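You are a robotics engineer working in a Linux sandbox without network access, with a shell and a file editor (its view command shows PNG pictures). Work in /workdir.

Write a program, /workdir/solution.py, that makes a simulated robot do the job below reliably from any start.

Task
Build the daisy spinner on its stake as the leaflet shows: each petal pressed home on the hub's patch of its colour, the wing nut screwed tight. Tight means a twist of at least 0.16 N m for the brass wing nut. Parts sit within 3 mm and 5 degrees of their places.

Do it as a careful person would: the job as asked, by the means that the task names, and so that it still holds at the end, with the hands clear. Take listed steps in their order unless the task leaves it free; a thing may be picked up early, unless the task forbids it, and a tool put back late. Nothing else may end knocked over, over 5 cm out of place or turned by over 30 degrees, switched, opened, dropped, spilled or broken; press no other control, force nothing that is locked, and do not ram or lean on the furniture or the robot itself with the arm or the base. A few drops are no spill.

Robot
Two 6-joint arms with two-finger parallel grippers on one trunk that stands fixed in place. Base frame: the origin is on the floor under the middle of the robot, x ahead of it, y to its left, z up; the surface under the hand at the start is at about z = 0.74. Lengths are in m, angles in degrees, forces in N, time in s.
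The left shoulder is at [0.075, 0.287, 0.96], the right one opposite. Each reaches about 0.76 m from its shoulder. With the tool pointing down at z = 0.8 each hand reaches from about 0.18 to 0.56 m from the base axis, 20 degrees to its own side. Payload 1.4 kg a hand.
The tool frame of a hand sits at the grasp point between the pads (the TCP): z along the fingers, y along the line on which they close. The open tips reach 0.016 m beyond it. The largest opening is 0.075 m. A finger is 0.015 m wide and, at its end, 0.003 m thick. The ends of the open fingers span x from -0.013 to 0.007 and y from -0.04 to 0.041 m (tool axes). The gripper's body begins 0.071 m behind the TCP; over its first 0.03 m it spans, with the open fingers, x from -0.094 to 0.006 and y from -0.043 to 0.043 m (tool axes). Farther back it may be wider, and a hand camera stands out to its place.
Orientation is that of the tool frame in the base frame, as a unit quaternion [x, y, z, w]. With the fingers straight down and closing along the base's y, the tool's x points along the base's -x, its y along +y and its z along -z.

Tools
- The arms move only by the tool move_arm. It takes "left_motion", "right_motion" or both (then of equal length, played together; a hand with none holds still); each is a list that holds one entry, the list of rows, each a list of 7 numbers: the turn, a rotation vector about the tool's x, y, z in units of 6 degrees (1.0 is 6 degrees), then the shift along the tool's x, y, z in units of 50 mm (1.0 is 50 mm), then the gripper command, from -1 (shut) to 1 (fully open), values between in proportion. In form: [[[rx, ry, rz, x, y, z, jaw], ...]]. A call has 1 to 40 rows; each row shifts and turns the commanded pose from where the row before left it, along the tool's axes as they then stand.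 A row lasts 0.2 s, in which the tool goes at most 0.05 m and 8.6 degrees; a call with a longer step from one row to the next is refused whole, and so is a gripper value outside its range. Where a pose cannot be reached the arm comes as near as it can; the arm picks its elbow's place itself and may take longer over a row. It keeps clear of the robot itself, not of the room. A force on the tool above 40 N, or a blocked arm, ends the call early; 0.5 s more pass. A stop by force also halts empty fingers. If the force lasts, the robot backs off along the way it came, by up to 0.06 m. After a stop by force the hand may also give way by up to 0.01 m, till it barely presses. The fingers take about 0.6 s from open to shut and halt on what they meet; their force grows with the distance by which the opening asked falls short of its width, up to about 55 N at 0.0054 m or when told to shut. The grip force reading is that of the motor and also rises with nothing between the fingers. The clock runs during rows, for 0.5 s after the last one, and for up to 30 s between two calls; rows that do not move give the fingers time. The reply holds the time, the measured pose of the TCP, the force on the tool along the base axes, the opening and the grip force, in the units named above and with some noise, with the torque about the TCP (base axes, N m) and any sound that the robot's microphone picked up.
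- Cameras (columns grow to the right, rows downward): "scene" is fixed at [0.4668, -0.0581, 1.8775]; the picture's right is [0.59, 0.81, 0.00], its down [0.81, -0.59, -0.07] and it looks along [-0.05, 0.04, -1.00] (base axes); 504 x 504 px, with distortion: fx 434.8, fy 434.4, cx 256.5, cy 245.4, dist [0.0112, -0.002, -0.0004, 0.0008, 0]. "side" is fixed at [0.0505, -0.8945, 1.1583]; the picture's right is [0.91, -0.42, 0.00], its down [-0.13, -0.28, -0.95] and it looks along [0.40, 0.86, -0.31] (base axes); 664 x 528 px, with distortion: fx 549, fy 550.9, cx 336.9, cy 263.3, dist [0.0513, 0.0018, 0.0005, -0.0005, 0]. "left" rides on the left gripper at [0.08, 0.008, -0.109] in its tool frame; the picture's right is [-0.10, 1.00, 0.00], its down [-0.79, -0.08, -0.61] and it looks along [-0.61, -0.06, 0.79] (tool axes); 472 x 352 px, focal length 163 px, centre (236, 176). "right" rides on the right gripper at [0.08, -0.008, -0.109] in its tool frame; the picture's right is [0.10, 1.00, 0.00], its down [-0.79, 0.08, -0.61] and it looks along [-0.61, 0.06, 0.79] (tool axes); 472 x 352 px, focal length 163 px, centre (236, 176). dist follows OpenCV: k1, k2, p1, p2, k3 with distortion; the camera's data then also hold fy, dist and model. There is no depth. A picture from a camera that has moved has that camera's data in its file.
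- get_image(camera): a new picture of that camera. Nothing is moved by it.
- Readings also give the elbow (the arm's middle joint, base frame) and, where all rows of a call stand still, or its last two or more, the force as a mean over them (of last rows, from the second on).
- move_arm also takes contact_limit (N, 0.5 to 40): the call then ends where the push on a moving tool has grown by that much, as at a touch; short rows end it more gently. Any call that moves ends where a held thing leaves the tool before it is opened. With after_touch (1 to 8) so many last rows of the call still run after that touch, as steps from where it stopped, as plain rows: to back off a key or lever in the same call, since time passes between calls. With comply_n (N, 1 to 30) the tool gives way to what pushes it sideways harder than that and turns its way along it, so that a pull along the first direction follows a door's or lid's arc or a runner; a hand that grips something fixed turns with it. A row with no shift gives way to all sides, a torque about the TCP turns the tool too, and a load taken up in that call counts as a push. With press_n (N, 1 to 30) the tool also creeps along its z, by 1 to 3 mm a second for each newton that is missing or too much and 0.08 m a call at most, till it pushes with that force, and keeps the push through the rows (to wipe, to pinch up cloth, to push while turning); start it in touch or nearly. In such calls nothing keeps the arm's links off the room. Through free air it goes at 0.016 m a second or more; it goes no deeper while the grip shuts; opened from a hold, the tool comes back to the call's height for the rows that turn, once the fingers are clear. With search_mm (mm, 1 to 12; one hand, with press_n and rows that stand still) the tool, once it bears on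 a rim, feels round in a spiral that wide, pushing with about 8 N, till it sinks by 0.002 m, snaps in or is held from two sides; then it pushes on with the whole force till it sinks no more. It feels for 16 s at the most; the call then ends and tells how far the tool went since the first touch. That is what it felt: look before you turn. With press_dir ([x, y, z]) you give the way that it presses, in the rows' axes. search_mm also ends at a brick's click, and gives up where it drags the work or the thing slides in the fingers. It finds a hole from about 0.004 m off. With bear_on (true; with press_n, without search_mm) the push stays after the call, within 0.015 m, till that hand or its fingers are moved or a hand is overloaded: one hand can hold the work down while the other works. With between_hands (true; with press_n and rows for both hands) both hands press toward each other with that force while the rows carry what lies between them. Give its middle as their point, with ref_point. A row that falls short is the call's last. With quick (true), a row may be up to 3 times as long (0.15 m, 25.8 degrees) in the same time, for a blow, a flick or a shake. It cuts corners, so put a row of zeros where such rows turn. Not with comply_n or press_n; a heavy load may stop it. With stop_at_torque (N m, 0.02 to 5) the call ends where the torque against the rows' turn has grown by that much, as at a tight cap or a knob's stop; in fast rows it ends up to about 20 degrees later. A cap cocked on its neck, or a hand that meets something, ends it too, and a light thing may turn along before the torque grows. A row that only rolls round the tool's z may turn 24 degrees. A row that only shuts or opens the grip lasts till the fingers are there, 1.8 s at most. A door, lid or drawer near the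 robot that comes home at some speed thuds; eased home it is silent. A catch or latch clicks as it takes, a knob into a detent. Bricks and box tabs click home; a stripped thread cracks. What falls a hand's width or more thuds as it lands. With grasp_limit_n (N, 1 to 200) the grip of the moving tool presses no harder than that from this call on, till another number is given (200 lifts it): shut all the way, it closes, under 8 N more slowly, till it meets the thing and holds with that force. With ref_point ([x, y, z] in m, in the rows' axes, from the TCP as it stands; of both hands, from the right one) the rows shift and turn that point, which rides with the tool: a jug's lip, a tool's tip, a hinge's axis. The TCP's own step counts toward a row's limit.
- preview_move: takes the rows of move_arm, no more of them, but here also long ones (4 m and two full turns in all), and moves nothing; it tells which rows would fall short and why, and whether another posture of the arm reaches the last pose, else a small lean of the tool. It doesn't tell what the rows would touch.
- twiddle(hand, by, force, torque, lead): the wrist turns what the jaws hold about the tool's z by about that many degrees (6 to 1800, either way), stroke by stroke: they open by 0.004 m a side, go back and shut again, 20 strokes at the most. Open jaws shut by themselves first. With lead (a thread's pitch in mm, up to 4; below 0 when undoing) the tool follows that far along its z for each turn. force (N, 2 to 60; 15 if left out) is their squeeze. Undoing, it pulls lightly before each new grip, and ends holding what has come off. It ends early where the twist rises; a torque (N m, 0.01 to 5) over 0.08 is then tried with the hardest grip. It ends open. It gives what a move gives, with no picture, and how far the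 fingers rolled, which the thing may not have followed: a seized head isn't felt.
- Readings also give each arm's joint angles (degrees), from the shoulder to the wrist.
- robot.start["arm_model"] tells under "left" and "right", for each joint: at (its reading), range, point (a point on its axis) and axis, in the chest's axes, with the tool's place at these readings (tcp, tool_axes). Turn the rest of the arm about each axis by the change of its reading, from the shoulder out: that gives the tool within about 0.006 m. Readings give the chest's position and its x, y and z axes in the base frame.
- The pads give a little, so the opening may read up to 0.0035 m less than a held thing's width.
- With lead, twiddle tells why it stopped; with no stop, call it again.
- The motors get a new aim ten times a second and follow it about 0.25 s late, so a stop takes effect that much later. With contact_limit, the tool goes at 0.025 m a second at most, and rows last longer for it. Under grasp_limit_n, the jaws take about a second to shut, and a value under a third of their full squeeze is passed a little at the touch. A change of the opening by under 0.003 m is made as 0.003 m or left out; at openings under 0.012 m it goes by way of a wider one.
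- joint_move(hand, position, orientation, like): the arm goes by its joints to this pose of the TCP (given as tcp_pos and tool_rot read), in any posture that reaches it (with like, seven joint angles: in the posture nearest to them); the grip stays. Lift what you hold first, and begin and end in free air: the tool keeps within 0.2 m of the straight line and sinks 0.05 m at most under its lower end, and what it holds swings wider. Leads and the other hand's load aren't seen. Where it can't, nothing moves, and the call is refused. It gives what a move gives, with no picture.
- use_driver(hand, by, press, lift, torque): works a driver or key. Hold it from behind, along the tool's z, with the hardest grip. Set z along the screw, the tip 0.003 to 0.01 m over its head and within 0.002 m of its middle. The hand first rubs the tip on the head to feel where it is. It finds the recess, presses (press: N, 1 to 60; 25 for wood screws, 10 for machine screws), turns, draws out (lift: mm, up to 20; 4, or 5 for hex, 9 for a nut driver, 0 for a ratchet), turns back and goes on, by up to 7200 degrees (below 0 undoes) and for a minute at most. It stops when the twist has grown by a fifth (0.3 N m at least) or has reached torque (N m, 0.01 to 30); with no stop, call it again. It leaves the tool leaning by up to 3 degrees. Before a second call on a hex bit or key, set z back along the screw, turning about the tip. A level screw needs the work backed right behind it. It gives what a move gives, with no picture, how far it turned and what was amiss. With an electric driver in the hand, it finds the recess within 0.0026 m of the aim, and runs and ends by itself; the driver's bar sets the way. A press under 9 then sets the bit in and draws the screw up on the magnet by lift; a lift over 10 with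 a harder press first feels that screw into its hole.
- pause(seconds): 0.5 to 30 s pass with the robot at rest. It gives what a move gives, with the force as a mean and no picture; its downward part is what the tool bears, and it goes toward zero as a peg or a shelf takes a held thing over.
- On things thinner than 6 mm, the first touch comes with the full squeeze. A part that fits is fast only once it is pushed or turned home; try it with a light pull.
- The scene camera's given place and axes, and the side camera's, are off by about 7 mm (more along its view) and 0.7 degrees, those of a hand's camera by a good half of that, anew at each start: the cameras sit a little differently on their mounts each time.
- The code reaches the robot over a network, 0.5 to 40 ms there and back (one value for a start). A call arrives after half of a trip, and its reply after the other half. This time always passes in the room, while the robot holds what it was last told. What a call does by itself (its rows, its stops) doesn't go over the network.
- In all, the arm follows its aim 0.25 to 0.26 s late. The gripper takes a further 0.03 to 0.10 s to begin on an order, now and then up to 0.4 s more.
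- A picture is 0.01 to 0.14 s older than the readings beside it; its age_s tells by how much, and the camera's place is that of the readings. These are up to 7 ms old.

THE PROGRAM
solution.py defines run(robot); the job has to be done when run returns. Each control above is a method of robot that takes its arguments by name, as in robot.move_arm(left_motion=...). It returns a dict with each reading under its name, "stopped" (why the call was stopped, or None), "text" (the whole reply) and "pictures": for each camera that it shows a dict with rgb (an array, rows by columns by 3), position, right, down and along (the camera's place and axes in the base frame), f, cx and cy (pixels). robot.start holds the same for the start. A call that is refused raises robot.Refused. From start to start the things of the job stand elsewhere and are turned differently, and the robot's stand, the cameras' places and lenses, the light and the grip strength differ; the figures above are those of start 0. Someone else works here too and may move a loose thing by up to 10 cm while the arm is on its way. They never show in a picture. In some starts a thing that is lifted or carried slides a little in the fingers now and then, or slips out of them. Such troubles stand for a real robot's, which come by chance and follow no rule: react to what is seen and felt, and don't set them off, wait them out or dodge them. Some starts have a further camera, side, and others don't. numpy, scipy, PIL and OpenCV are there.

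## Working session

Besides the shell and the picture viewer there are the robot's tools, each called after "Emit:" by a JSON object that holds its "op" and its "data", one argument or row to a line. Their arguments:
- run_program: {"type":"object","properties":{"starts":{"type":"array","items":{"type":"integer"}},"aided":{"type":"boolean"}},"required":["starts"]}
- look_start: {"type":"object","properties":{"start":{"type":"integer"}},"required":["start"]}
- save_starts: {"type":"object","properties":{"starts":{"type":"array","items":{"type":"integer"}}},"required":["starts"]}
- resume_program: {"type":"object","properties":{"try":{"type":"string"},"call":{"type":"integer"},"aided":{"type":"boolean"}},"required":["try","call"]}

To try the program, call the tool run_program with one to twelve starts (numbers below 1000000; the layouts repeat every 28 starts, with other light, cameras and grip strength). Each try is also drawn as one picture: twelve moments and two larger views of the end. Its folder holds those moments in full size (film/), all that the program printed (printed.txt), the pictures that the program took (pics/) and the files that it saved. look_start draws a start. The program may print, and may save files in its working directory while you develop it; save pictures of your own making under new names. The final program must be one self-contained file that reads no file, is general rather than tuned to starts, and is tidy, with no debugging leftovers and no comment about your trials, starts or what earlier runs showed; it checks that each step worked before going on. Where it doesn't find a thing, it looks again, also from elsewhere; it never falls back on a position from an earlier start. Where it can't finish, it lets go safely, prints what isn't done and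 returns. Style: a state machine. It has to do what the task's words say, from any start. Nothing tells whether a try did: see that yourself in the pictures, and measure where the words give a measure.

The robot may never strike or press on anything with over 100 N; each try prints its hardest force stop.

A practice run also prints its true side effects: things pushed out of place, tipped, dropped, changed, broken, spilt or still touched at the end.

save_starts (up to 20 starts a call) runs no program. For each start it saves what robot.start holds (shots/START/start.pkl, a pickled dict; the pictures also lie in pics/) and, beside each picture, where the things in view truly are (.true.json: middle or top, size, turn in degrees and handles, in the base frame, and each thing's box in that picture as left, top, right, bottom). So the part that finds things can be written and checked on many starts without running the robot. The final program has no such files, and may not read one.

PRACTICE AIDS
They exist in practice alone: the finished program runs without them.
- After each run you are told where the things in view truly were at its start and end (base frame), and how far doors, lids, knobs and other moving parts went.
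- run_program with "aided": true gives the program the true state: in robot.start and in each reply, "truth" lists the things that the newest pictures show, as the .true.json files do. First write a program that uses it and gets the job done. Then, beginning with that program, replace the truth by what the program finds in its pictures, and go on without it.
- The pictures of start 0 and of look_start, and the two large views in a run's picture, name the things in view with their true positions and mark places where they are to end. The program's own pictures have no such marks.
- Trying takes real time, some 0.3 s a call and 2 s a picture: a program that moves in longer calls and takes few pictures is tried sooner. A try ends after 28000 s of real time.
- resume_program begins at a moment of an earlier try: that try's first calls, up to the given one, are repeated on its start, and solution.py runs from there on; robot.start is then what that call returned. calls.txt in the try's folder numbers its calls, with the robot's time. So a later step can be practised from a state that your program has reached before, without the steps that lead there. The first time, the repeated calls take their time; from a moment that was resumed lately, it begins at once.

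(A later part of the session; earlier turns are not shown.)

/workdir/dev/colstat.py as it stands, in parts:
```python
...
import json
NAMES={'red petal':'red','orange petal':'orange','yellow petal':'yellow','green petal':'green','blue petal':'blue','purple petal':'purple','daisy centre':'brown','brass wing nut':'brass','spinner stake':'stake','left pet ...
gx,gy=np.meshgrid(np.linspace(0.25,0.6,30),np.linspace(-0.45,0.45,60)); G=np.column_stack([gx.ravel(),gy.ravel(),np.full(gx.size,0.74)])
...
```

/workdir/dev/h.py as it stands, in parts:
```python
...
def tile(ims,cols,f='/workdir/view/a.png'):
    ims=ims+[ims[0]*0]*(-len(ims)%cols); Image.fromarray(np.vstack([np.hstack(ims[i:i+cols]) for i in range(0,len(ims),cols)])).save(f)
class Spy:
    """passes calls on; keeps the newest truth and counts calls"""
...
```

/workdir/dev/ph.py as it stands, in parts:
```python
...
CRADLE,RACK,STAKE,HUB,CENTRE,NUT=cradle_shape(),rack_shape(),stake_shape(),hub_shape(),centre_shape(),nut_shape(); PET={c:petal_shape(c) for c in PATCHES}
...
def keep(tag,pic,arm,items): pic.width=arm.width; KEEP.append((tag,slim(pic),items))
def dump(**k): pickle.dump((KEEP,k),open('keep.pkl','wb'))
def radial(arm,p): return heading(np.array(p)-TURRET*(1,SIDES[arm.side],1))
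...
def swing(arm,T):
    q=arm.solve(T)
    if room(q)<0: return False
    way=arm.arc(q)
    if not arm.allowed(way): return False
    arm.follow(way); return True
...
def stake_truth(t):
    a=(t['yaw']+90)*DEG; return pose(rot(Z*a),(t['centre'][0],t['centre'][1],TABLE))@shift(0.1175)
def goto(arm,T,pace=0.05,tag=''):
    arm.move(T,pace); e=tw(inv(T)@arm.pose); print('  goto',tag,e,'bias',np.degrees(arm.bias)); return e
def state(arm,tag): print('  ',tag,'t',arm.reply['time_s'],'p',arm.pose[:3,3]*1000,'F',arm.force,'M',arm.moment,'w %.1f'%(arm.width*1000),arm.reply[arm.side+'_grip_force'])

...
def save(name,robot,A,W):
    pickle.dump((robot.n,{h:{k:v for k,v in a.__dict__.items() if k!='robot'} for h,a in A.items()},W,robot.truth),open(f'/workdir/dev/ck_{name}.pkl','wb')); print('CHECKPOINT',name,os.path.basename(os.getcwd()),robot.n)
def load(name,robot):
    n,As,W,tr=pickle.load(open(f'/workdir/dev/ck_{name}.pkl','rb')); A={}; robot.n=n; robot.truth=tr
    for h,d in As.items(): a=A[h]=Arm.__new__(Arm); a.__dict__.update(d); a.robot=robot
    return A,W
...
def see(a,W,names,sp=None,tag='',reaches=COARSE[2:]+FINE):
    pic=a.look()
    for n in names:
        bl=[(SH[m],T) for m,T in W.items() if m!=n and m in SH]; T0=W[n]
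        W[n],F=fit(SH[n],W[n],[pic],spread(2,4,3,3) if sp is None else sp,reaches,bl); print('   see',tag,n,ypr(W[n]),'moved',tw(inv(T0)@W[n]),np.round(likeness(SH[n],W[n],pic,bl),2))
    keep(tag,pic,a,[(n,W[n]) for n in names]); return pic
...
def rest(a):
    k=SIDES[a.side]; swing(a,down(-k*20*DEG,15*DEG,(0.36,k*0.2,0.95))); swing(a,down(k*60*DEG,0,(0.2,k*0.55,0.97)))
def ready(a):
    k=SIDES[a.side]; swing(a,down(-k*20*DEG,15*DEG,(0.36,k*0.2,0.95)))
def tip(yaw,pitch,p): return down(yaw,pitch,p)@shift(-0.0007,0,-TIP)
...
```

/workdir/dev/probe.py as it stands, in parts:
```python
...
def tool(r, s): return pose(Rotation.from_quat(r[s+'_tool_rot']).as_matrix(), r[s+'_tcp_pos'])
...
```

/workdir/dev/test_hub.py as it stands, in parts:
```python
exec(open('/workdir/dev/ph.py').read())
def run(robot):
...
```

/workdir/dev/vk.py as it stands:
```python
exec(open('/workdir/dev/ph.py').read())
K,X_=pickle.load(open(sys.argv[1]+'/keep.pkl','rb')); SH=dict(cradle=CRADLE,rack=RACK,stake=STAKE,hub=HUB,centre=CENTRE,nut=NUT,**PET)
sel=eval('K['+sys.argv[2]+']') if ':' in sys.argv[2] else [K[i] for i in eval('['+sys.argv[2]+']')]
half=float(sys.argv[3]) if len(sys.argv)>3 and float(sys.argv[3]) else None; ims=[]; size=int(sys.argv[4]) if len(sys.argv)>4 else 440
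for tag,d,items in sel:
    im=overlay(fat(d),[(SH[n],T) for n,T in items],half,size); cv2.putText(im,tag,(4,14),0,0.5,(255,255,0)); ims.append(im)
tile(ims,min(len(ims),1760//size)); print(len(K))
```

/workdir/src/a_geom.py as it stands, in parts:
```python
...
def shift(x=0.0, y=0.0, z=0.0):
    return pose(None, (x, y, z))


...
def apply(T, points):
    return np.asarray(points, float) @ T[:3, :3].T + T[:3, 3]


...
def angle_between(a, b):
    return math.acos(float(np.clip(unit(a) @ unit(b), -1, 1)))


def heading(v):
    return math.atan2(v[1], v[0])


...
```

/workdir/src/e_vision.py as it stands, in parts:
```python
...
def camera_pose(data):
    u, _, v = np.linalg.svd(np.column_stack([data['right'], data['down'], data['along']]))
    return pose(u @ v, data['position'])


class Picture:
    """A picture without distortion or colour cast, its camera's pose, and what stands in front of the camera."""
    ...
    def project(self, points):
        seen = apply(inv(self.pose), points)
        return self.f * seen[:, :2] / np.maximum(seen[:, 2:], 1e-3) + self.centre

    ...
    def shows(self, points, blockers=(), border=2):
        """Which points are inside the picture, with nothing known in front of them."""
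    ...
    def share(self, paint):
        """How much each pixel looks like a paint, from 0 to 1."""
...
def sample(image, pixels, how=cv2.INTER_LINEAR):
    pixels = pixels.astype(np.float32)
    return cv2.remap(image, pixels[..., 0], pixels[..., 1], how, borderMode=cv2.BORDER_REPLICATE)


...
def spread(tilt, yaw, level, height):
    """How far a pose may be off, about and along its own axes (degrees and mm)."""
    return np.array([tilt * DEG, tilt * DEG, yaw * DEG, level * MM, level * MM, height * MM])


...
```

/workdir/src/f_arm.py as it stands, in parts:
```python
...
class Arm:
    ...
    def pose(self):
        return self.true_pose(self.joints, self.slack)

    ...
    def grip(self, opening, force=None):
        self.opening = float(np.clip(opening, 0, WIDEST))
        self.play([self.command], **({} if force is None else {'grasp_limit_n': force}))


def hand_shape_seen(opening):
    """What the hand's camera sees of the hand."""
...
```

```bash
cd /workdir && cat runs/017*/printed.txt; python3 dev/vk.py runs/017_start1 : 60 440
```

```text
True
  goto  [-0.06  0.34  0.09  0.5   0.46 -0.73] bias [ 0.03  0.07  0.15 -0.34  0.02 -0.05]
   see pre centre [ -0.    -0.18   0.3  557.85 -79.72 739.58] moved [ 0.3  -0.18  0.    0.85 -0.72 -0.42] [0.96 1.  ]
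  goto  [-0.12 -0.01 -0.33 -0.74  0.15 -0.4 ] bias [ 0.03  0.05  0.26 -0.42 -0.03  0.08]
   see pre centre [ -0.    -0.61   0.41 558.09 -80.45 739.82] moved [ 0.11 -0.43 -0.    0.24 -0.73  0.24] [0.95 1.  ]
  goto  [ 0.15  0.08  0.    0.87 -1.2  -0.26] bias [ 0.06  0.11  0.14 -0.38  0.02  0.11]
   down t 216.0 p [552.16 -84.4  758.48] F [-2.  -0.9  3.5] M [0.09 0.04 0.04] w 69.8 0.1
   gripped t 217.5 p [553.06 -84.03 758.28] F [-1.61 -0.4   1.57] M [-0.06 -0.05  0.01] w 53.3 25.9
  goto  [-0.07  0.47  0.07  2.99 -0.71  5.08] bias [ 0.11 -0.13  0.1  -0.29 -0.02  0.12]
   see held centre [ -0.03   0.35   0.33 557.95 -82.56 843.67] moved [ 0.03  0.49  0.   -0.29 -0.02 -0.23] [0.86 0.8 ]
True
  goto  [ 0.16 -0.4  -0.32 -2.51  0.36 -0.97] bias [ 0.06 -0.33  0.17 -0.27  0.01  0.14]
   see over centre [ 16.57  -0.93   0.03 473.3   51.02 837.14] moved [ 0.12 -0.45  0.    0.06  0.02  0.17] [0.81 0.8 ]
   see over hub [ 70.01   0.66  -1.84 472.46  49.24 777.36] moved [-0.12 -0.28  0.33  0.01 -0.56 -0.77] [0.83 0.76]
  fine 2 [ 0.13 -0.37 -0.02 -1.74 -0.55 -0.09]
   down 0.085 t 227.3 p [468.4   45.22 843.85] F [ 0.2 -0.9 -0.4] M [-0.04 -0.02  0.01] w 53.3 25.3
      rel [  0.01  -0.15   0.18 -35.08  -1.11 -77.69]
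   down 0.075 t 228.7 p [467.91  45.84 834.54] F [0.7 0.  0.5] M [-0.02  0.04  0.  ] w 53.3 25.1
      rel [ -0.22  -0.06  -0.1  -31.25  -0.26 -69.21]
   down 0.063 t 230.2 p [468.25  45.72 822.74] F [0.9 0.7 0.3] M [0.03 0.   0.01] w 53.3 25.7
      rel [ -0.04  -0.04   0.21 -26.56  -0.48 -58.38]
   see on centre [ 16.16   0.15   0.05 472.14  48.9  804.55] moved [-0.08  0.14 -0.   -0.51 -0.28  0.41] [0.75 0.77]
  goto  [-0.02  0.19  0.28  1.52  0.28  3.17] bias [ 0.02 -0.31  0.07 -0.06  0.06  0.05]
   see released centre [ 16.23  -0.46  -1.58 472.11  48.94 802.46] moved [-1.63 -0.62  0.06 -0.01  0.04 -2.09] [0.91 1.  ]
   see released hub [ 70.14   0.7   -1.66 472.49  49.55 777.83] moved [0.18 0.04 0.13 0.29 0.06 0.48] [0.88 0.4 ]
{'name': 'daisy centre', 'centre': [0.471, 0.05, 0.808], 'size': [0.056, 0.056, 0.016], 'yaw': 55.0, 'tilt': 2, 'foot_top_z': [0.799, 0.817]} {'name': 'spinner hub', 'centre': [0.471, 0.05, 0.788], 'size': [0.088, 0.088, 0.024], 'yaw': 70.0, 'tilt': 2, 'foot_top_z': [0.774, 0.803]}
CHECKPOINT centre 017_start1 205
True
[0.8104897187798541, 0.37222711961842436]
   see nut nut [ -72.96    0.6    89.74  290.96 -113.49  751.34] moved [-0.01  0.11 -0.51 -0.67  0.84  0.1 ] [0.84 1.  ]
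[[ 0.29  0.01 -0.96  0.29]
 [-0.96 -0.01 -0.29 -0.11]
 [-0.01  1.    0.    0.75]
 [ 0.    0.    0.    1.  ]] -62.24145939893998 39.600026576674935
7
```

View /workdir/view/a.png

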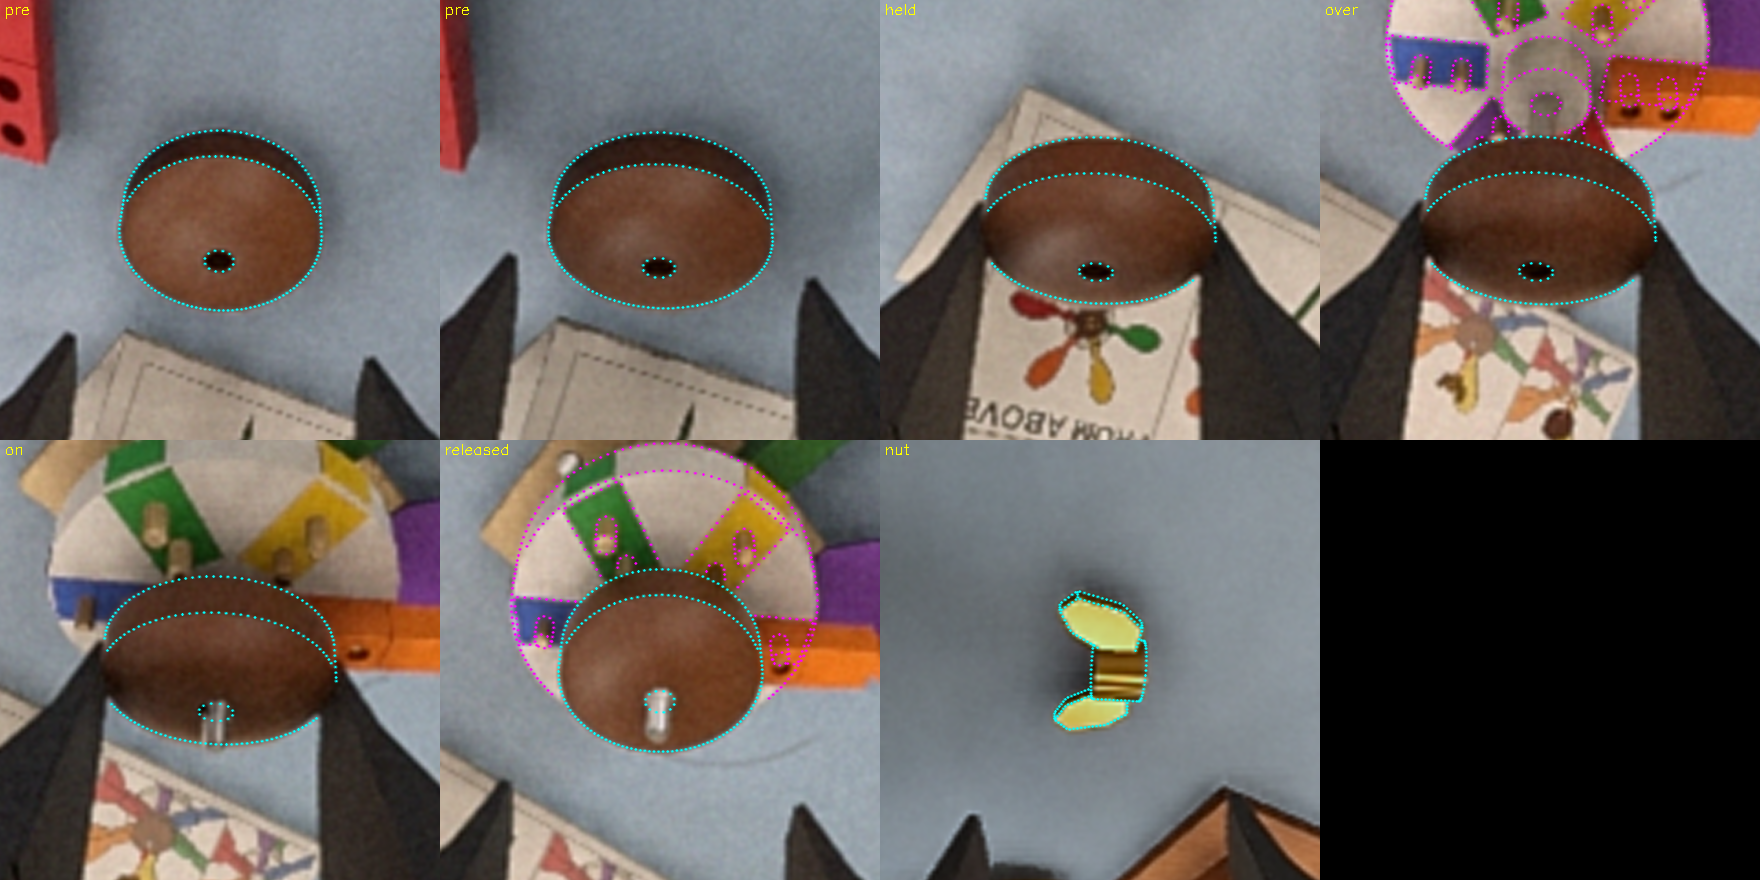

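```bash
cd /workdir && cat >> dev/ph.py <<'EOF'
def take_(a,W,n,tool,opening,force=30,sp=None):
    """tool: function of the thing's pose -> tool pose"""
    a.opening=opening; print('swing',swing(a,shift(z=0.08)@tool(W[n])))
    for z in (0.04,0.015): goto(a,shift(z=z)@tool(W[n]),0.06); see(a,W,[n],sp,'pre')
    goto(a,tool(W[n]),0.02); state(a,'down'); a.grip(0,force); state(a,'gripped'); held=inv(a.pose)@W[n]; held[1,3]=0
    goto(a,shift(z=0.07)@a.pose,0.08); W[n]=a.pose@held; see(a,W,[n],spread(8,8,3,3),'held'); h2=inv(a.pose)@W[n]; return h2
def put_(a,W,n,held,P,opening):
    print('swing',swing(a,shift(z=0.06)@P@inv(held))); goto(a,shift(z=0.01)@P@inv(held),0.06); goto(a,P@inv(held),0.02); state(a,'put'); W[n]=a.pose@held; a.grip(opening); goto(a,shift(z=0.05)@a.pose,0.05)
EOF
cat > solution.py <<'EOF'
exec(open('/workdir/dev/ph.py').read())
def run(robot):
    robot=Spy(robot); A,W=load('centre',robot); a=A['left']; tr=dict(robot.truth)
    def T_(): t=robot.truth['brass wing nut']; print('TRUTH',t['centre'],t['yaw'],t['tilt'])
    try:
        W['nut']=pose(rot(Z*-73*DEG)@rot(X*90*DEG),(0.291,-0.1135,0.7505))
        def tips(lean): return lambda N: tip(heading(N[:3,2]),lean,apply(N,[0,0,0.02])*(1,1,0)+(0,0,0.7445))
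        held=take_(a,W,'nut',tips(0),0.058,20); T_()
        ready(a); put_(a,W,'nut',held,pose(rot(Z*70*DEG)@rot(X*90*DEG),(0.30,0.17,0.7505)),0.058); see(a,W,['nut'],spread(8,8,3,3),'laid'); T_()
        def tips2(N): return tip(heading(N[:3,2]),-30*DEG,apply(N,[0,0,0.017])*(1,1,0)+(0,0,0.746))
        held=take_(a,W,'nut',tips2,0.058,20); T_(); save('nutheld',robot,A,dict(W,held=held))
        G=tip(-40*DEG,43*DEG,(0.36,0.19,0.76)); N=G@held; low=apply(N,np.vstack(NUT.corners))[:,2].min(); N=shift(z=0.743-low)@N; print('tilt',np.degrees(angle_between(N[:3,2],Z)))
        put_(a,W,'nut',held,N,0.058); W['nut']=pose(rot(Z*heading(N[:3,0])),N[:3,3]*(1,1,0)+0.742*Z); see(a,W,['nut'],spread(3,8,4,2),'up',COARSE[1:]+FINE); T_()
        def body(N):
            h=heading(N[:3,0]); h+=math.pi*round((radial(a,N[:3,3])-h)/math.pi); return tip(h,10*DEG,N[:3,3]+0.004*Z)
        save('nutup',robot,A,W)
        held=take_(a,W,'nut',body,0.032,30); T_(); save('nutbody',robot,A,dict(W,held=held))
    except Exception:
        import traceback; traceback.print_exc()
    dump()
EOF
```

```text
(no output)
```

Emit:
{"op": "resume_program", "data": {
  "try": "017_start1",
  "call": 205,
  "aided": true
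}}

```text
start 1: the program ran to its end; ended at 251 s after 3 calls; force stops 0; side effects: none; picture: runs/018_start1/film.png
truly, at the start (base frame, m): spinner hub middle [0.305, 0.17, 0.752], turned -129.0 degrees; daisy centre middle [0.557, -0.079, 0.748], turned 40.0 degrees; red petal middle [0.498, -0.153, 0.749], turned -162.0 degrees; orange petal middle [0.428, 0.317, 0.771], turned 30.0 degrees; yellow petal middle [0.267, -0.277, 0.748], turned -82.0 degrees; green petal middle [0.224, 0.346, 0.748], turned 52.0 degrees; blue petal middle [0.381, -0.054, 0.748], turned 83.0 degrees; purple petal middle [0.427, 0.143, 0.748], turned -10.0 degrees; brass wing nut middle [0.28, -0.118, 0.748], turned -73.0 degrees; spinner stake middle [0.358, 0.05, 0.787], turned -90.0 degrees; right petal rack middle [0.427, -0.229, 0.754], turned -99.0 degrees; left petal rack middle [0.365, 0.309, 0.754], turned 90.0 degrees; daisy spinner leaflet middle [0.724, 0.12, 0.873], turned -93.0 degrees
truly, at the end (base frame, m): spinner hub middle [0.471, 0.05, 0.788], turned 70.0 degrees; daisy centre middle [0.471, 0.05, 0.808], turned 55.0 degrees; red petal middle [0.498, -0.153, 0.749], turned -162.0 degrees; orange petal middle [0.421, 0.109, 0.792], turned 72.0 degrees; yellow petal middle [0.267, -0.277, 0.748], turned -82.0 degrees; green petal middle [0.224, 0.346, 0.748], turned 52.0 degrees; blue petal middle [0.381, -0.054, 0.748], turned 83.0 degrees; purple petal middle [0.427, 0.143, 0.748], turned -10.0 degrees; brass wing nut middle [0.28, -0.118, 0.748], turned -73.0 degrees; right petal rack middle [0.427, -0.229, 0.754], turned -99.0 degrees; spinner stake middle [0.353, 0.05, 0.787], turned -90.0 degrees; left petal rack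 middle [0.364, 0.309, 0.754], turned 89.0 degrees
swing True
Traceback (most recent call last):
  File "solution.py", line 8, in run
    held=take_(a,W,'nut',tips(0),0.058,20); T_()
  File "<string>", line 139, in take_
  File "<string>", line 42, in goto
  File "/workdir/src/f_arm.py", line 159, in move
    self.follow(self.line(T, pace), free)
    ~~~~~~~~~~~^^^^^^^^^^^^^^^^^^^^^^^^^^
  File "/workdir/src/f_arm.py", line 143, in follow
    self.play(self.commands(list(way) + [way[-1]]), **options)
    ~~~~~~~~~^^^^^^^^^^^^^^^^^^^^^^^^^^^^^^^^^^^^^^^^^^^^^^^^^
  File "/workdir/src/f_arm.py", line 123, in play
    raise Setback(f"the {self.side} arm was stopped: {reply['stopped'] or 'out of reach'}")
<run_path>.Setback: the left arm was stopped: out of reach
```

```bash
cd /workdir && cat runs/018*/printed.txt; python3 dev/vk.py runs/018_start1 : 45 350
```

```text
swing True
Traceback (most recent call last):
  File "solution.py", line 8, in run
    held=take_(a,W,'nut',tips(0),0.058,20); T_()
  File "<string>", line 139, in take_
  File "<string>", line 42, in goto
  File "/workdir/src/f_arm.py", line 159, in move
    self.follow(self.line(T, pace), free)
    ~~~~~~~~~~~^^^^^^^^^^^^^^^^^^^^^^^^^^
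  File "/workdir/src/f_arm.py", line 143, in follow
    self.play(self.commands(list(way) + [way[-1]]), **options)
    ~~~~~~~~~^^^^^^^^^^^^^^^^^^^^^^^^^^^^^^^^^^^^^^^^^^^^^^^^^
  File "/workdir/src/f_arm.py", line 123, in play
    raise Setback(f"the {self.side} arm was stopped: {reply['stopped'] or 'out of reach'}")
<run_path>.Setback: the left arm was stopped: out of reachTraceback (most recent call last):
  File "/workdir/dev/vk.py", line 7, in <module>
    tile(ims,min(len(ims),1760//size)); print(len(K))
    ~~~~^^^^^^^^^^^^^^^^^^^^^^^^^^^^^^
  File "<string>", line 17, in tile
IndexError: list index out of range
```

View /workdir/view/a.png

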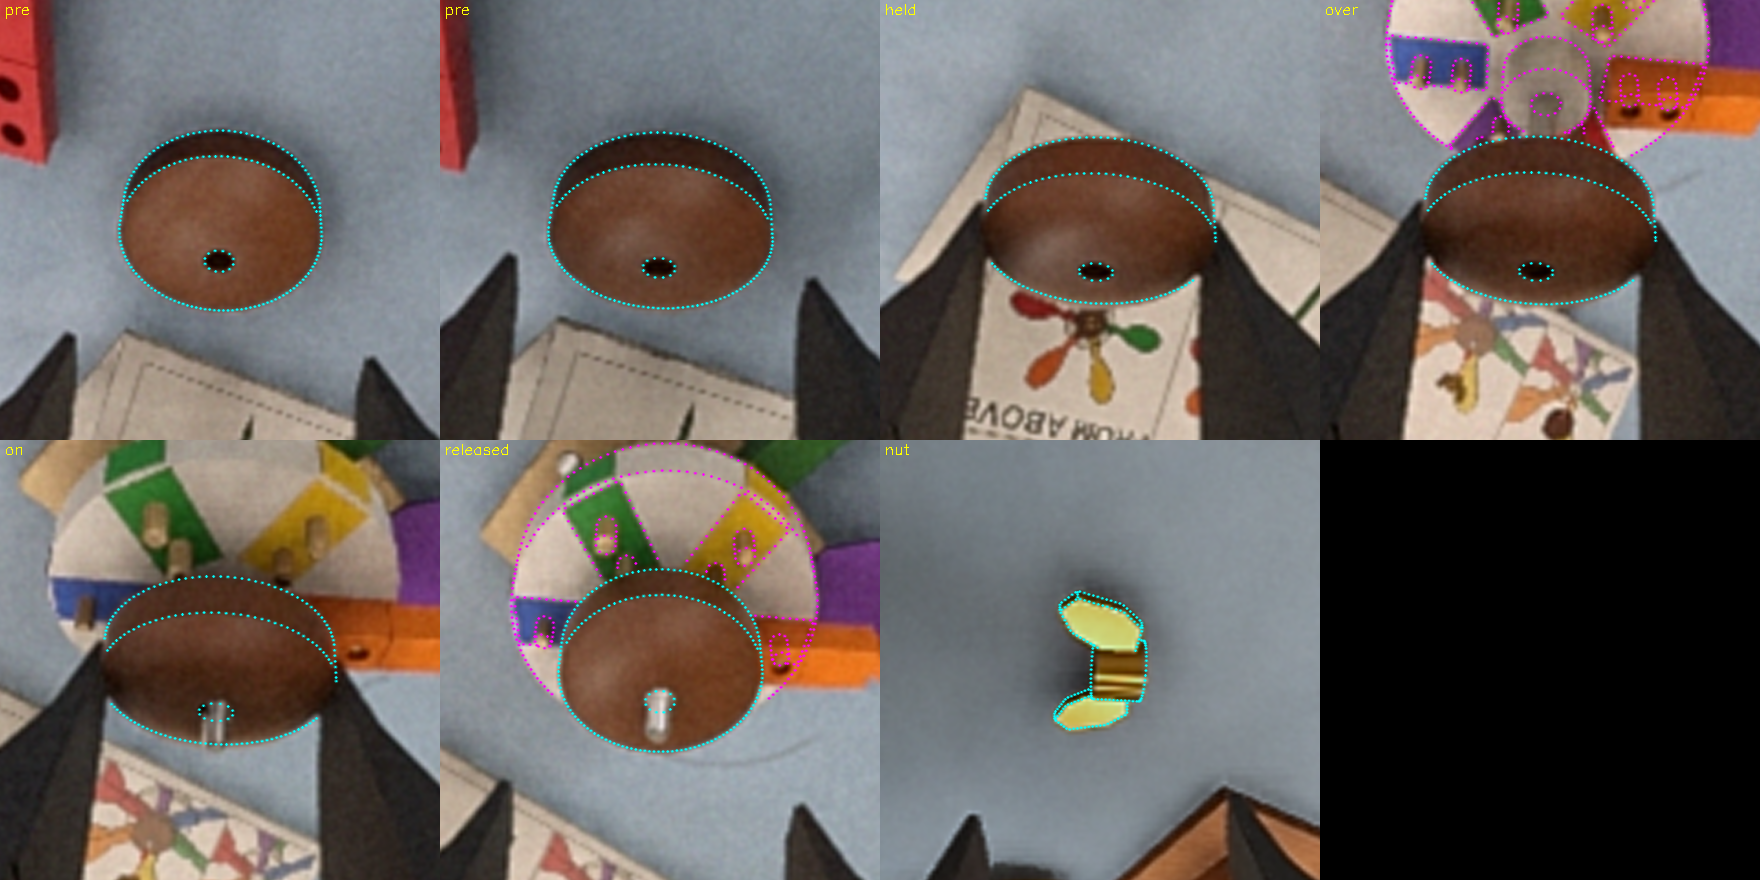

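```bash
cd /workdir && python3 - <<'EOF'
s=open('solution.py').read()
s=s.replace("def tips(lean): return lambda N: tip(heading(N[:3,2]),lean","rest(a); a=A['right']; ready(a)\n        def tips(lean): return lambda N: tip(heading(-N[:3,2]),lean")
s=s.replace("(0.30,0.17,0.7505)),0.058); see(a,W,['nut'],spread(8,8,3,3),'laid'); T_()","(0.29,0.13,0.7505)),0.058); see(a,W,['nut'],spread(8,8,3,3),'laid'); T_(); rest(a); a=A['left']; ready(a)")
open('solution.py','w').write(s)
EOF
```

```text
(no output)
```

Emit:
{"op": "resume_program", "data": {
  "try": "017_start1",
  "call": 205,
  "aided": true
}}

```text
start 1: the program ran to its end; ended at 307 s after 40 calls; force stops 0; side effects: none; picture: runs/019_start1/film.png
truly, at the start (base frame, m): spinner hub middle [0.305, 0.17, 0.752], turned -129.0 degrees; daisy centre middle [0.557, -0.079, 0.748], turned 40.0 degrees; red petal middle [0.498, -0.153, 0.749], turned -162.0 degrees; orange petal middle [0.428, 0.317, 0.771], turned 30.0 degrees; yellow petal middle [0.267, -0.277, 0.748], turned -82.0 degrees; green petal middle [0.224, 0.346, 0.748], turned 52.0 degrees; blue petal middle [0.381, -0.054, 0.748], turned 83.0 degrees; purple petal middle [0.427, 0.143, 0.748], turned -10.0 degrees; brass wing nut middle [0.28, -0.118, 0.748], turned -73.0 degrees; spinner stake middle [0.358, 0.05, 0.787], turned -90.0 degrees; right petal rack middle [0.427, -0.229, 0.754], turned -99.0 degrees; left petal rack middle [0.365, 0.309, 0.754], turned 90.0 degrees; daisy spinner leaflet middle [0.724, 0.12, 0.873], turned -93.0 degrees
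truly, at the end (base frame, m): spinner hub middle [0.471, 0.05, 0.788], turned 81.0 degrees; daisy centre middle [0.47, 0.05, 0.808], turned 65.0 degrees; red petal middle [0.498, -0.153, 0.749], turned -162.0 degrees; orange petal middle [0.41, 0.098, 0.792], turned 83.0 degrees; yellow petal middle [0.267, -0.277, 0.748], turned -82.0 degrees; green petal middle [0.224, 0.346, 0.748], turned 52.0 degrees; blue petal middle [0.381, -0.054, 0.748], turned 83.0 degrees; purple petal middle [0.427, 0.143, 0.748], turned -10.0 degrees; brass wing nut middle [0.302, 0.126, 0.748], turned 71.0 degrees; spinner stake middle [0.353, 0.05, 0.787], turned -90.0 degrees; left petal rack middle [0.364, 0.309, 0.754], turned 89.0 degrees; right petal rack middle [0.427, -0.229, 0.754], turned -99.0 degrees; daisy spinner leaflet middle [0.724, 0.12, 0.873], turned -93.0 degrees
85  759.59] F [-0.17  0.06  0.65] M [-0.02 -0.01  0.02] w 45.0 15.8
  goto  [-0.11 -0.1  -0.08 -0.36 -0.07 -0.06] bias [ 0.19 -0.19 -0.06  0.06 -0.01  0.25]
   see held nut [ -71.93   -4.52   89.17  289.82 -115.86  817.65] moved [-0.48  0.37  5.32 -0.56 -0.71 -0.89] [0.86 0.92]
TRUTH [0.28, -0.119, 0.818] -70.0 90
swing True
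  goto  [ 0.   -0.2  -0.16 -1.02  0.5   0.23] bias [ 0.07 -0.16 -0.11 -0.02  0.    0.3 ]
  goto  [-0.18  0.02  0.24 -0.26  1.79 -0.19] bias [ 0.06 -0.03 -0.35  0.02  0.02  0.19]
   put t 275.7 p [309.54 122.49 762.47] F [-0.8 -0.8  2.4] M [0.02 0.01 0.03] w 45.0 16.4
  goto  [-0.41  0.12  0.19  0.84  0.26  2.4 ] bias [ 0.08 -0.27 -0.11 -0.17  0.08  0.14]
   see laid nut [ 68.03   8.64  91.53 290.08 129.46 751.08] moved [ 1.69 -1.85 -8.44  1.24  0.25  0.52] [0.88 1.  ]
TRUTH [0.302, 0.126, 0.748] 71.0 90
swing True
  goto  [-0.26  0.59  0.1   2.09 -0.21 -0.07] bias [-0.05  0.02 -0.33 -0.03 -0.04 -0.09]
   see pre nut [ 70.26   9.19  91.5  287.85 132.23 749.39] moved [-0.37  2.19 -0.61  1.97 -1.49 -3.06] [0.85 1.  ]
  goto  [ -0.66   0.12   0.13   6.12   0.78 -13.51] bias [-0.    0.26 -0.09 -0.27 -0.26 -0.11]
   see pre nut [ 71.28  10.73  91.76 287.72 131.88 749.3 ] moved [ 0.08  0.96 -1.56 -0.36 -0.14 -0.  ] [0.85 1.  ]
  goto  [ -0.96   0.11  -0.69  11.01   1.76 -21.97] bias [ 0.    0.5   0.15 -0.51 -0.5   0.13]
   down t 301.3 p [313.86 124.72 784.03] F [ 1.4 -0.2 11.5] M [ 0.15 -0.7  -0.11] w 58.3 0.1
   gripped t 305.9 p [310.47 132.42 787.88] F [ 1.18  0.78 13.41] M [-0.11 -1.2   0.12] w 8.3 37.9
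   ! 245 stopped in row 6 (left hand): the held thing left the tool; the commanded pose is now the measured one
Traceback (most recent call last):
  File "solution.py", line 12, in run
    held=take_(a,W,'nut',tips2,0.058,20); T_(); save('nutheld',robot,A,dict(W,held=held))
  File "<string>", line 141, in take_
  File "<string>", line 42, in goto
  File "/workdir/src/f_arm.py", line 159, in move
    self.follow(self.line(T, pace), free)
    ~~~~~~~~~~~^^^^^^^^^^^^^^^^^^^^^^^^^^
  File "/workdir/src/f_arm.py", line 143, in follow
    self.play(self.commands(list(way) + [way[-1]]), **options)
    ~~~~~~~~~^^^^^^^^^^^^^^^^^^^^^^^^^^^^^^^^^^^^^^^^^^^^^^^^^
  File "/workdir/src/f_arm.py", line 123, in play
    raise Setback(f"the {self.side} arm was stopped: {reply['stopped'] or 'out of reach'}")
<run_path>.Setback: the left arm was stopped: stopped in row 6 (left hand): the held thing left the tool; the commanded pose is now the measured one
```

```bash
cd /workdir && cat runs/019*/printed.txt; python3 dev/vk.py runs/019_start1 : 45 350
```

```text
swing True
  goto  [-0.07  0.2   0.06  0.76 -0.12  0.68] bias [ 0.15 -0.16  0.04 -0.   -0.14  0.19]
   see pre nut [ -72.61    0.73   89.83  288.44 -115.42  747.91] moved [-0.18  0.4  -0.73  1.08 -2.59  3.01] [0.9 1. ]
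  goto  [ 0.52  0.15 -0.04  0.98 -1.25  1.29] bias [ 0.12 -0.25  0.01 -0.01  0.04  0.17]
   see pre nut [ -72.44    0.69   89.57  288.51 -115.92  748.26] moved [-0.26  0.17  0.04  0.5   0.36  0.08] [0.9 1. ]
  goto  [-0.06 -0.02  0.04  0.16 -0.5  -0.21] bias [ 0.16 -0.21 -0.04  0.02  0.02  0.2 ]
   down t 260.2 p [ 270.11 -122.28  760.71] F [0.4 0.2 0.5] M [-0.03 -0.01  0.  ] w 58.3 0.0
   gripped t 262.0 p [ 269.6  -122.85  759.59] F [-0.17  0.06  0.65] M [-0.02 -0.01  0.02] w 45.0 15.8
  goto  [-0.11 -0.1  -0.08 -0.36 -0.07 -0.06] bias [ 0.19 -0.19 -0.06  0.06 -0.01  0.25]
   see held nut [ -71.93   -4.52   89.17  289.82 -115.86  817.65] moved [-0.48  0.37  5.32 -0.56 -0.71 -0.89] [0.86 0.92]
TRUTH [0.28, -0.119, 0.818] -70.0 90
swing True
  goto  [ 0.   -0.2  -0.16 -1.02  0.5   0.23] bias [ 0.07 -0.16 -0.11 -0.02  0.    0.3 ]
  goto  [-0.18  0.02  0.24 -0.26  1.79 -0.19] bias [ 0.06 -0.03 -0.35  0.02  0.02  0.19]
   put t 275.7 p [309.54 122.49 762.47] F [-0.8 -0.8  2.4] M [0.02 0.01 0.03] w 45.0 16.4
  goto  [-0.41  0.12  0.19  0.84  0.26  2.4 ] bias [ 0.08 -0.27 -0.11 -0.17  0.08  0.14]
   see laid nut [ 68.03   8.64  91.53 290.08 129.46 751.08] moved [ 1.69 -1.85 -8.44  1.24  0.25  0.52] [0.88 1.  ]
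TRUTH [0.302, 0.126, 0.748] 71.0 90
swing True
  goto  [-0.26  0.59  0.1   2.09 -0.21 -0.07] bias [-0.05  0.02 -0.33 -0.03 -0.04 -0.09]
   see pre nut [ 70.26   9.19  91.5  287.85 132.23 749.39] moved [-0.37  2.19 -0.61  1.97 -1.49 -3.06] [0.85 1.  ]
  goto  [ -0.66   0.12   0.13   6.12   0.78 -13.51] bias [-0.    0.26 -0.09 -0.27 -0.26 -0.11]
   see pre nut [ 71.28  10.73  91.76 287.72 131.88 749.3 ] moved [ 0.08  0.96 -1.56 -0.36 -0.14 -0.  ] [0.85 1.  ]
  goto  [ -0.96   0.11  -0.69  11.01   1.76 -21.97] bias [ 0.    0.5   0.15 -0.51 -0.5   0.13]
   down t 301.3 p [313.86 124.72 784.03] F [ 1.4 -0.2 11.5] M [ 0.15 -0.7  -0.11] w 58.3 0.1
   gripped t 305.9 p [310.47 132.42 787.88] F [ 1.18  0.78 13.41] M [-0.11 -1.2   0.12] w 8.3 37.9
   ! 245 stopped in row 6 (left hand): the held thing left the tool; the commanded pose is now the measured one
Traceback (most recent call last):
  File "solution.py", line 12, in run
    held=take_(a,W,'nut',tips2,0.058,20); T_(); save('nutheld',robot,A,dict(W,held=held))
  File "<string>", line 141, in take_
  File "<string>", line 42, in goto
  File "/workdir/src/f_arm.py", line 159, in move
    self.follow(self.line(T, pace), free)
    ~~~~~~~~~~~^^^^^^^^^^^^^^^^^^^^^^^^^^
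  File "/workdir/src/f_arm.py", line 143, in follow
    self.play(self.commands(list(way) + [way[-1]]), **options)
    ~~~~~~~~~^^^^^^^^^^^^^^^^^^^^^^^^^^^^^^^^^^^^^^^^^^^^^^^^^
  File "/workdir/src/f_arm.py", line 123, in play
    raise Setback(f"the {self.side} arm was stopped: {reply['stopped'] or 'out of reach'}")
<run_path>.Setback: the left arm was stopped: stopped in row 6 (left hand): the held thing left the tool; the commanded pose is now the measured one
6
```

```bash
cd /workdir && python3 - <<'EOF'
exec(open('/workdir/dev/ph.py').read())
import json
TR={}
for s in range(40):
    d={}
    for f in glob.glob(f'shots/{s}/pics/*.true.json'):
        for t in json.load(open(f))['things']: d[t['name']]=t
    TR[s]=d
pickle.dump(TR,open('dev/truths.pkl','wb'))
for s in range(28):
    d=TR[s]; S=stake_truth(d['spinner stake']); o=f"{s:2d} axle {S[0,3]:.2f} {S[1,3]:+.2f} h{np.degrees(heading(S[:3,0])):+3.0f}"
    for n in d:
        if 'leaflet' in n: o+=' leaf %s %+d'%((apply(inv(S),d[n]['centre'])[:2]*1000).round(),d[n]['yaw']-d['spinner stake']['yaw'])
    o+=' | '+' '.join(f"{n[0]}{t['tilt']}/{t['centre'][2]*1000-740:.0f}" for n,t in d.items() if n.endswith('petal') and not (t['tilt']==13 and t['centre'][2]<0.7495))
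    o+=' | '+' '.join(f"{n.split()[-1]}{t['tilt']}/{t['centre'][2]*1000-740:.0f}" for n,t in d.items() if n in('spinner hub','daisy centre','brass wing nut') and (t['tilt'],round(t['centre'][2]*1000-740)) not in((0,12),(0,8),(90,8)))
    o+=' | n=%d '%len(d)+','.join(n for n in d if not any(k in n for k in('petal','spinner','centre','nut')))
    print(o)
for s in range(28,40): print(s,max(np.abs(np.array(TR[s][n]['centre'])-TR[s-28][n]['centre']).max() for n in TR[s] if n in TR[s-28]),end='; ')
EOF
```

```text
 0 axle 0.53 +0.00 h +0 | o0/31 p0/31 |  | n=12 
 1 axle 0.48 +0.05 h +0 leaf [248.  70.] -3 | r7/9 o0/31 p22/8 |  | n=13 
 2 axle 0.48 +0.00 h +0 | b19/9 p17/20 |  | n=12 
 3 axle 0.47 +0.10 h +0 | r23/28 |  | n=12 
 4 axle 0.55 -0.05 h-45 | r53/18 |  | n=11 
 5 axle 0.57 +0.10 h +0 | r5/10 o0/31 y47/9 g0/31 p0/31 |  | n=12 
 6 axle 0.48 -0.05 h +0 | r25/12 b2/23 p11/16 |  | n=12 
 7 axle 0.48 +0.12 h+45 leaf [271. -31.] -1 | r17/9 o0/31 g0/31 p0/31 |  | n=13 
 8 axle 0.58 +0.10 h +0 | y16/14 g23/11 b38/10 p0/31 |  | n=12 
 9 axle 0.57 +0.15 h +0 | r22/8 g0/31 |  | n=12 
10 axle 0.47 +0.05 h +0 | g6/10 b50/23 |  | n=12 
11 axle 0.48 +0.00 h +0 | o0/31 y50/9 b23/9 p17/9 |  | n=12 
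12 axle 0.53 +0.00 h +0 | y16/14 b32/9 p18/9 |  | n=12 
13 axle 0.48 +0.05 h +0 | r50/10 y9/21 g0/31 p0/31 |  | n=12 
14 axle 0.58 +0.05 h +0 | y4/20 g28/10 b18/10 |  | n=12 
15 axle 0.58 +0.00 h +0 | g39/9 |  | n=12 
16 axle 0.48 -0.05 h +0 | y0/31 g0/31 b25/13 p0/31 |  | n=12 
17 axle 0.57 +0.10 h +0 | g0/31 b9/17 p17/15 |  | n=12 
18 axle 0.48 +0.05 h +0 | o69/16 p18/9 |  | n=12 
19 axle 0.58 +0.05 h +0 | r0/31 y30/18 p0/31 |  | n=12 
20 axle 0.48 +0.12 h+45 leaf [263.   8.] -2 | y0/31 g0/31 |  | n=13 
21 axle 0.52 +0.10 h +0 | r9/9 g32/12 p29/9 |  | n=12 
22 axle 0.52 +0.10 h +0 | o0/31 g0/31 b37/10 |  | n=12 
23 axle 0.47 +0.10 h +0 leaf [258.   6.] +3 | r51/16 o0/31 |  | n=13 
24 axle 0.42 +0.10 h +0 leaf [279. 134.] -2 | g0/31 p25/11 |  | n=13 
25 axle 0.47 +0.10 h +0 | y7/9 b25/12 |  | n=12 
26 axle 0.53 +0.05 h +0 | r24/11 g9/16 b25/12 |  | n=12 
27 axle 0.53 +0.05 h +0 | r9/16 g25/11 |  | n=12 
28 0.0; 29 0.0; 30 0.0010000000000000009; 31 0.0; 32 0.0; 33 0.0010000000000000009; 34 0.0; 35 0.0; 36 0.0010000000000000009; 37 0.0010000000000000009; 38 0.0010000000000000009; 39 0.0; 
```

```bash
cd /workdir && python3 - <<'EOF'
exec(open('/workdir/dev/ph.py').read())
TR=pickle.load(open('dev/truths.pkl','rb')); ims=[]
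for s in range(28):
    st=None
    for n,t in TR[s].items():
        if n.endswith('petal') and t['tilt']>=28:
            st=st or pickle.load(open(f'shots/{s}/start.pkl','rb')); best=None
            for cam,d in st['pictures'].items():
                p=Picture(d,camera_pose(d)); c=np.array([t['centre']])
                if cam in SIDES: p.blockers=[(hand_shape_seen(0.075),inv(MOUNTS[cam]))]
                if not p.shows(c,border=20)[0]: continue
                sc=p.f/np.linalg.norm(p.pose[:3,3]-c); u=p.project(c)[0]; h=0.085*sc; A=np.array([[145/h,0,145-u[0]*145/h],[0,145/h,145-u[1]*145/h]])
                m=cv2.warpAffine(p.share(n.split()[0]),A,(290,290)).sum()*sc
                if best is None or m>best[0]: best=(m,cv2.warpAffine(np.clip(p.rgb,0,255).astype(np.uint8),A,(290,290),flags=cv2.INTER_CUBIC))
            im=best[1]; cv2.putText(im,f"{s} {n[:3]} {t['tilt']} z{t['centre'][2]*1000-740:.0f} f{t['foot_top_z'][0]*1000-740:.0f}",(4,14),0,0.5,(255,255,0)); ims.append(im)
tile(ims,6)
EOF
```

```text
(no output)
```

View /workdir/view/a.png

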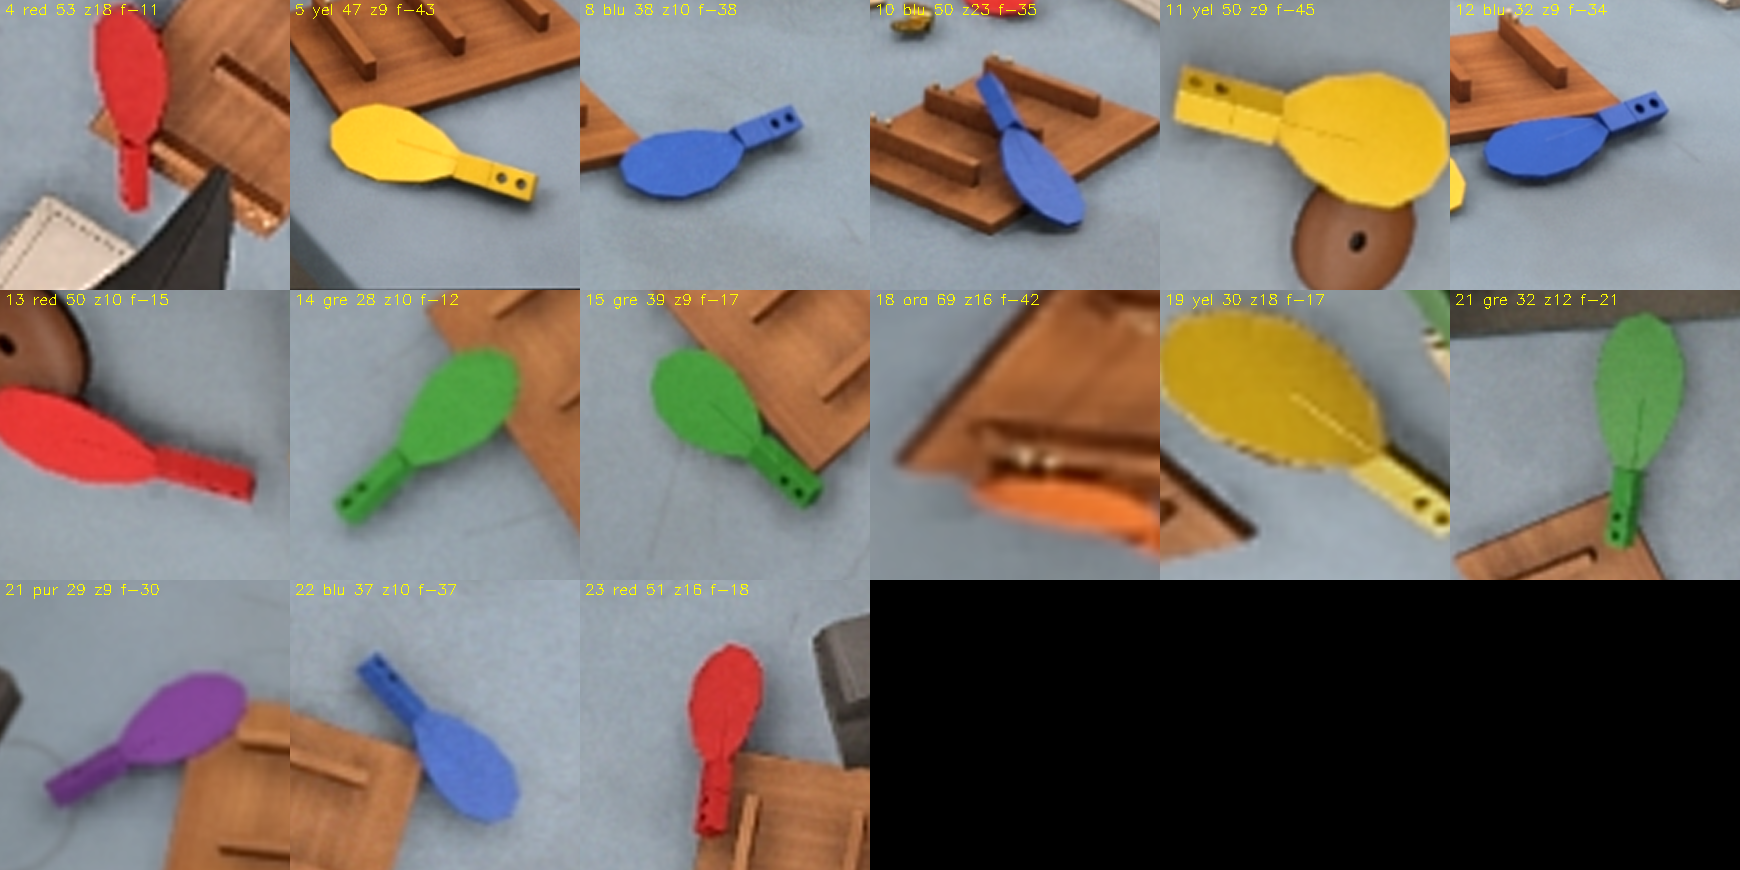

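```bash
cd /workdir && tail -c 700 runs/010_start1/printed.txt; echo; tail -c 400 runs/010_start19/printed.txt; echo; python3 - <<'EOF'
exec(open('/workdir/dev/ph.py').read())
K,Xo=pickle.load(open('runs/010_start1/keep.pkl','rb')); d=Xo['scene']; p=Picture(d,camera_pose(d))
x,y=np.meshgrid(np.arange(1.0,-0.1,-0.00125),np.arange(0.7,-0.7,-0.00125),indexing='ij')
im=sample(p.rgb,p.project(np.stack([x,y,x*0+TABLE],-1).reshape(-1,3)).reshape(*x.shape,2),cv2.INTER_CUBIC); im=np.clip(im,0,255).astype(np.uint8)
for v in np.arange(0,1.01,0.1): cv2.putText(im,'%.1f'%v,(2,int((1-v)/0.00125)),0,0.4,(255,255,0))
Image.fromarray(im).save('view/a.png')
EOF
```

```text
park [ 0.27 -0.71  0.43  0.13 -0.21  0.21] 1.9
park [-0.33  0.66  0.44  0.12  0.27 -0.44] 3.5
left err [-0.67  0.    0.53  2.54  1.3   2.03] [12.27 -0.84  3.24] 0.17592908490472567 miss [2.37 3.6  2.79 6.15 3.34 2.95 3.66]
right err [-0.29  0.22  0.42 -1.95 -0.13  0.07] [-8.5  -0.14  6.5 ] 0.1235662611777092 miss [3.34 2.59 2.08 6.25 2.75 3.44 4.04]
limit -30 0.76 0.203; limit -30 0.8 0.203; limit -30 0.85 0.191; limit -30 0.9 0.124; limit 60 0.76 0.221; limit 60 0.8 0.221; limit 60 0.85 0.206; limit 60 0.9 0.154; 
   3.23  1.22 -1.25] [13.4   2.03  2.48] 0.12332457335820192 miss [2.08 2.42 3.64 4.72 3.06 3.66 1.19]
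right err [-0.62  1.63 -0.6   2.51  1.81 -1.36] [ 9.48 -4.94  8.17] 0.0442899735689173 miss [4.26 2.67 4.04 3.11 8.61 3.47 4.33]
limit -30 0.76 0.199; limit -30 0.8 0.203; limit -30 0.85 0.191; limit -30 0.9 0.124; limit 60 0.76 0.221; limit 60 0.8 0.217; limit 60 0.85 0.203; limit 60 0.9 0.154; 
```

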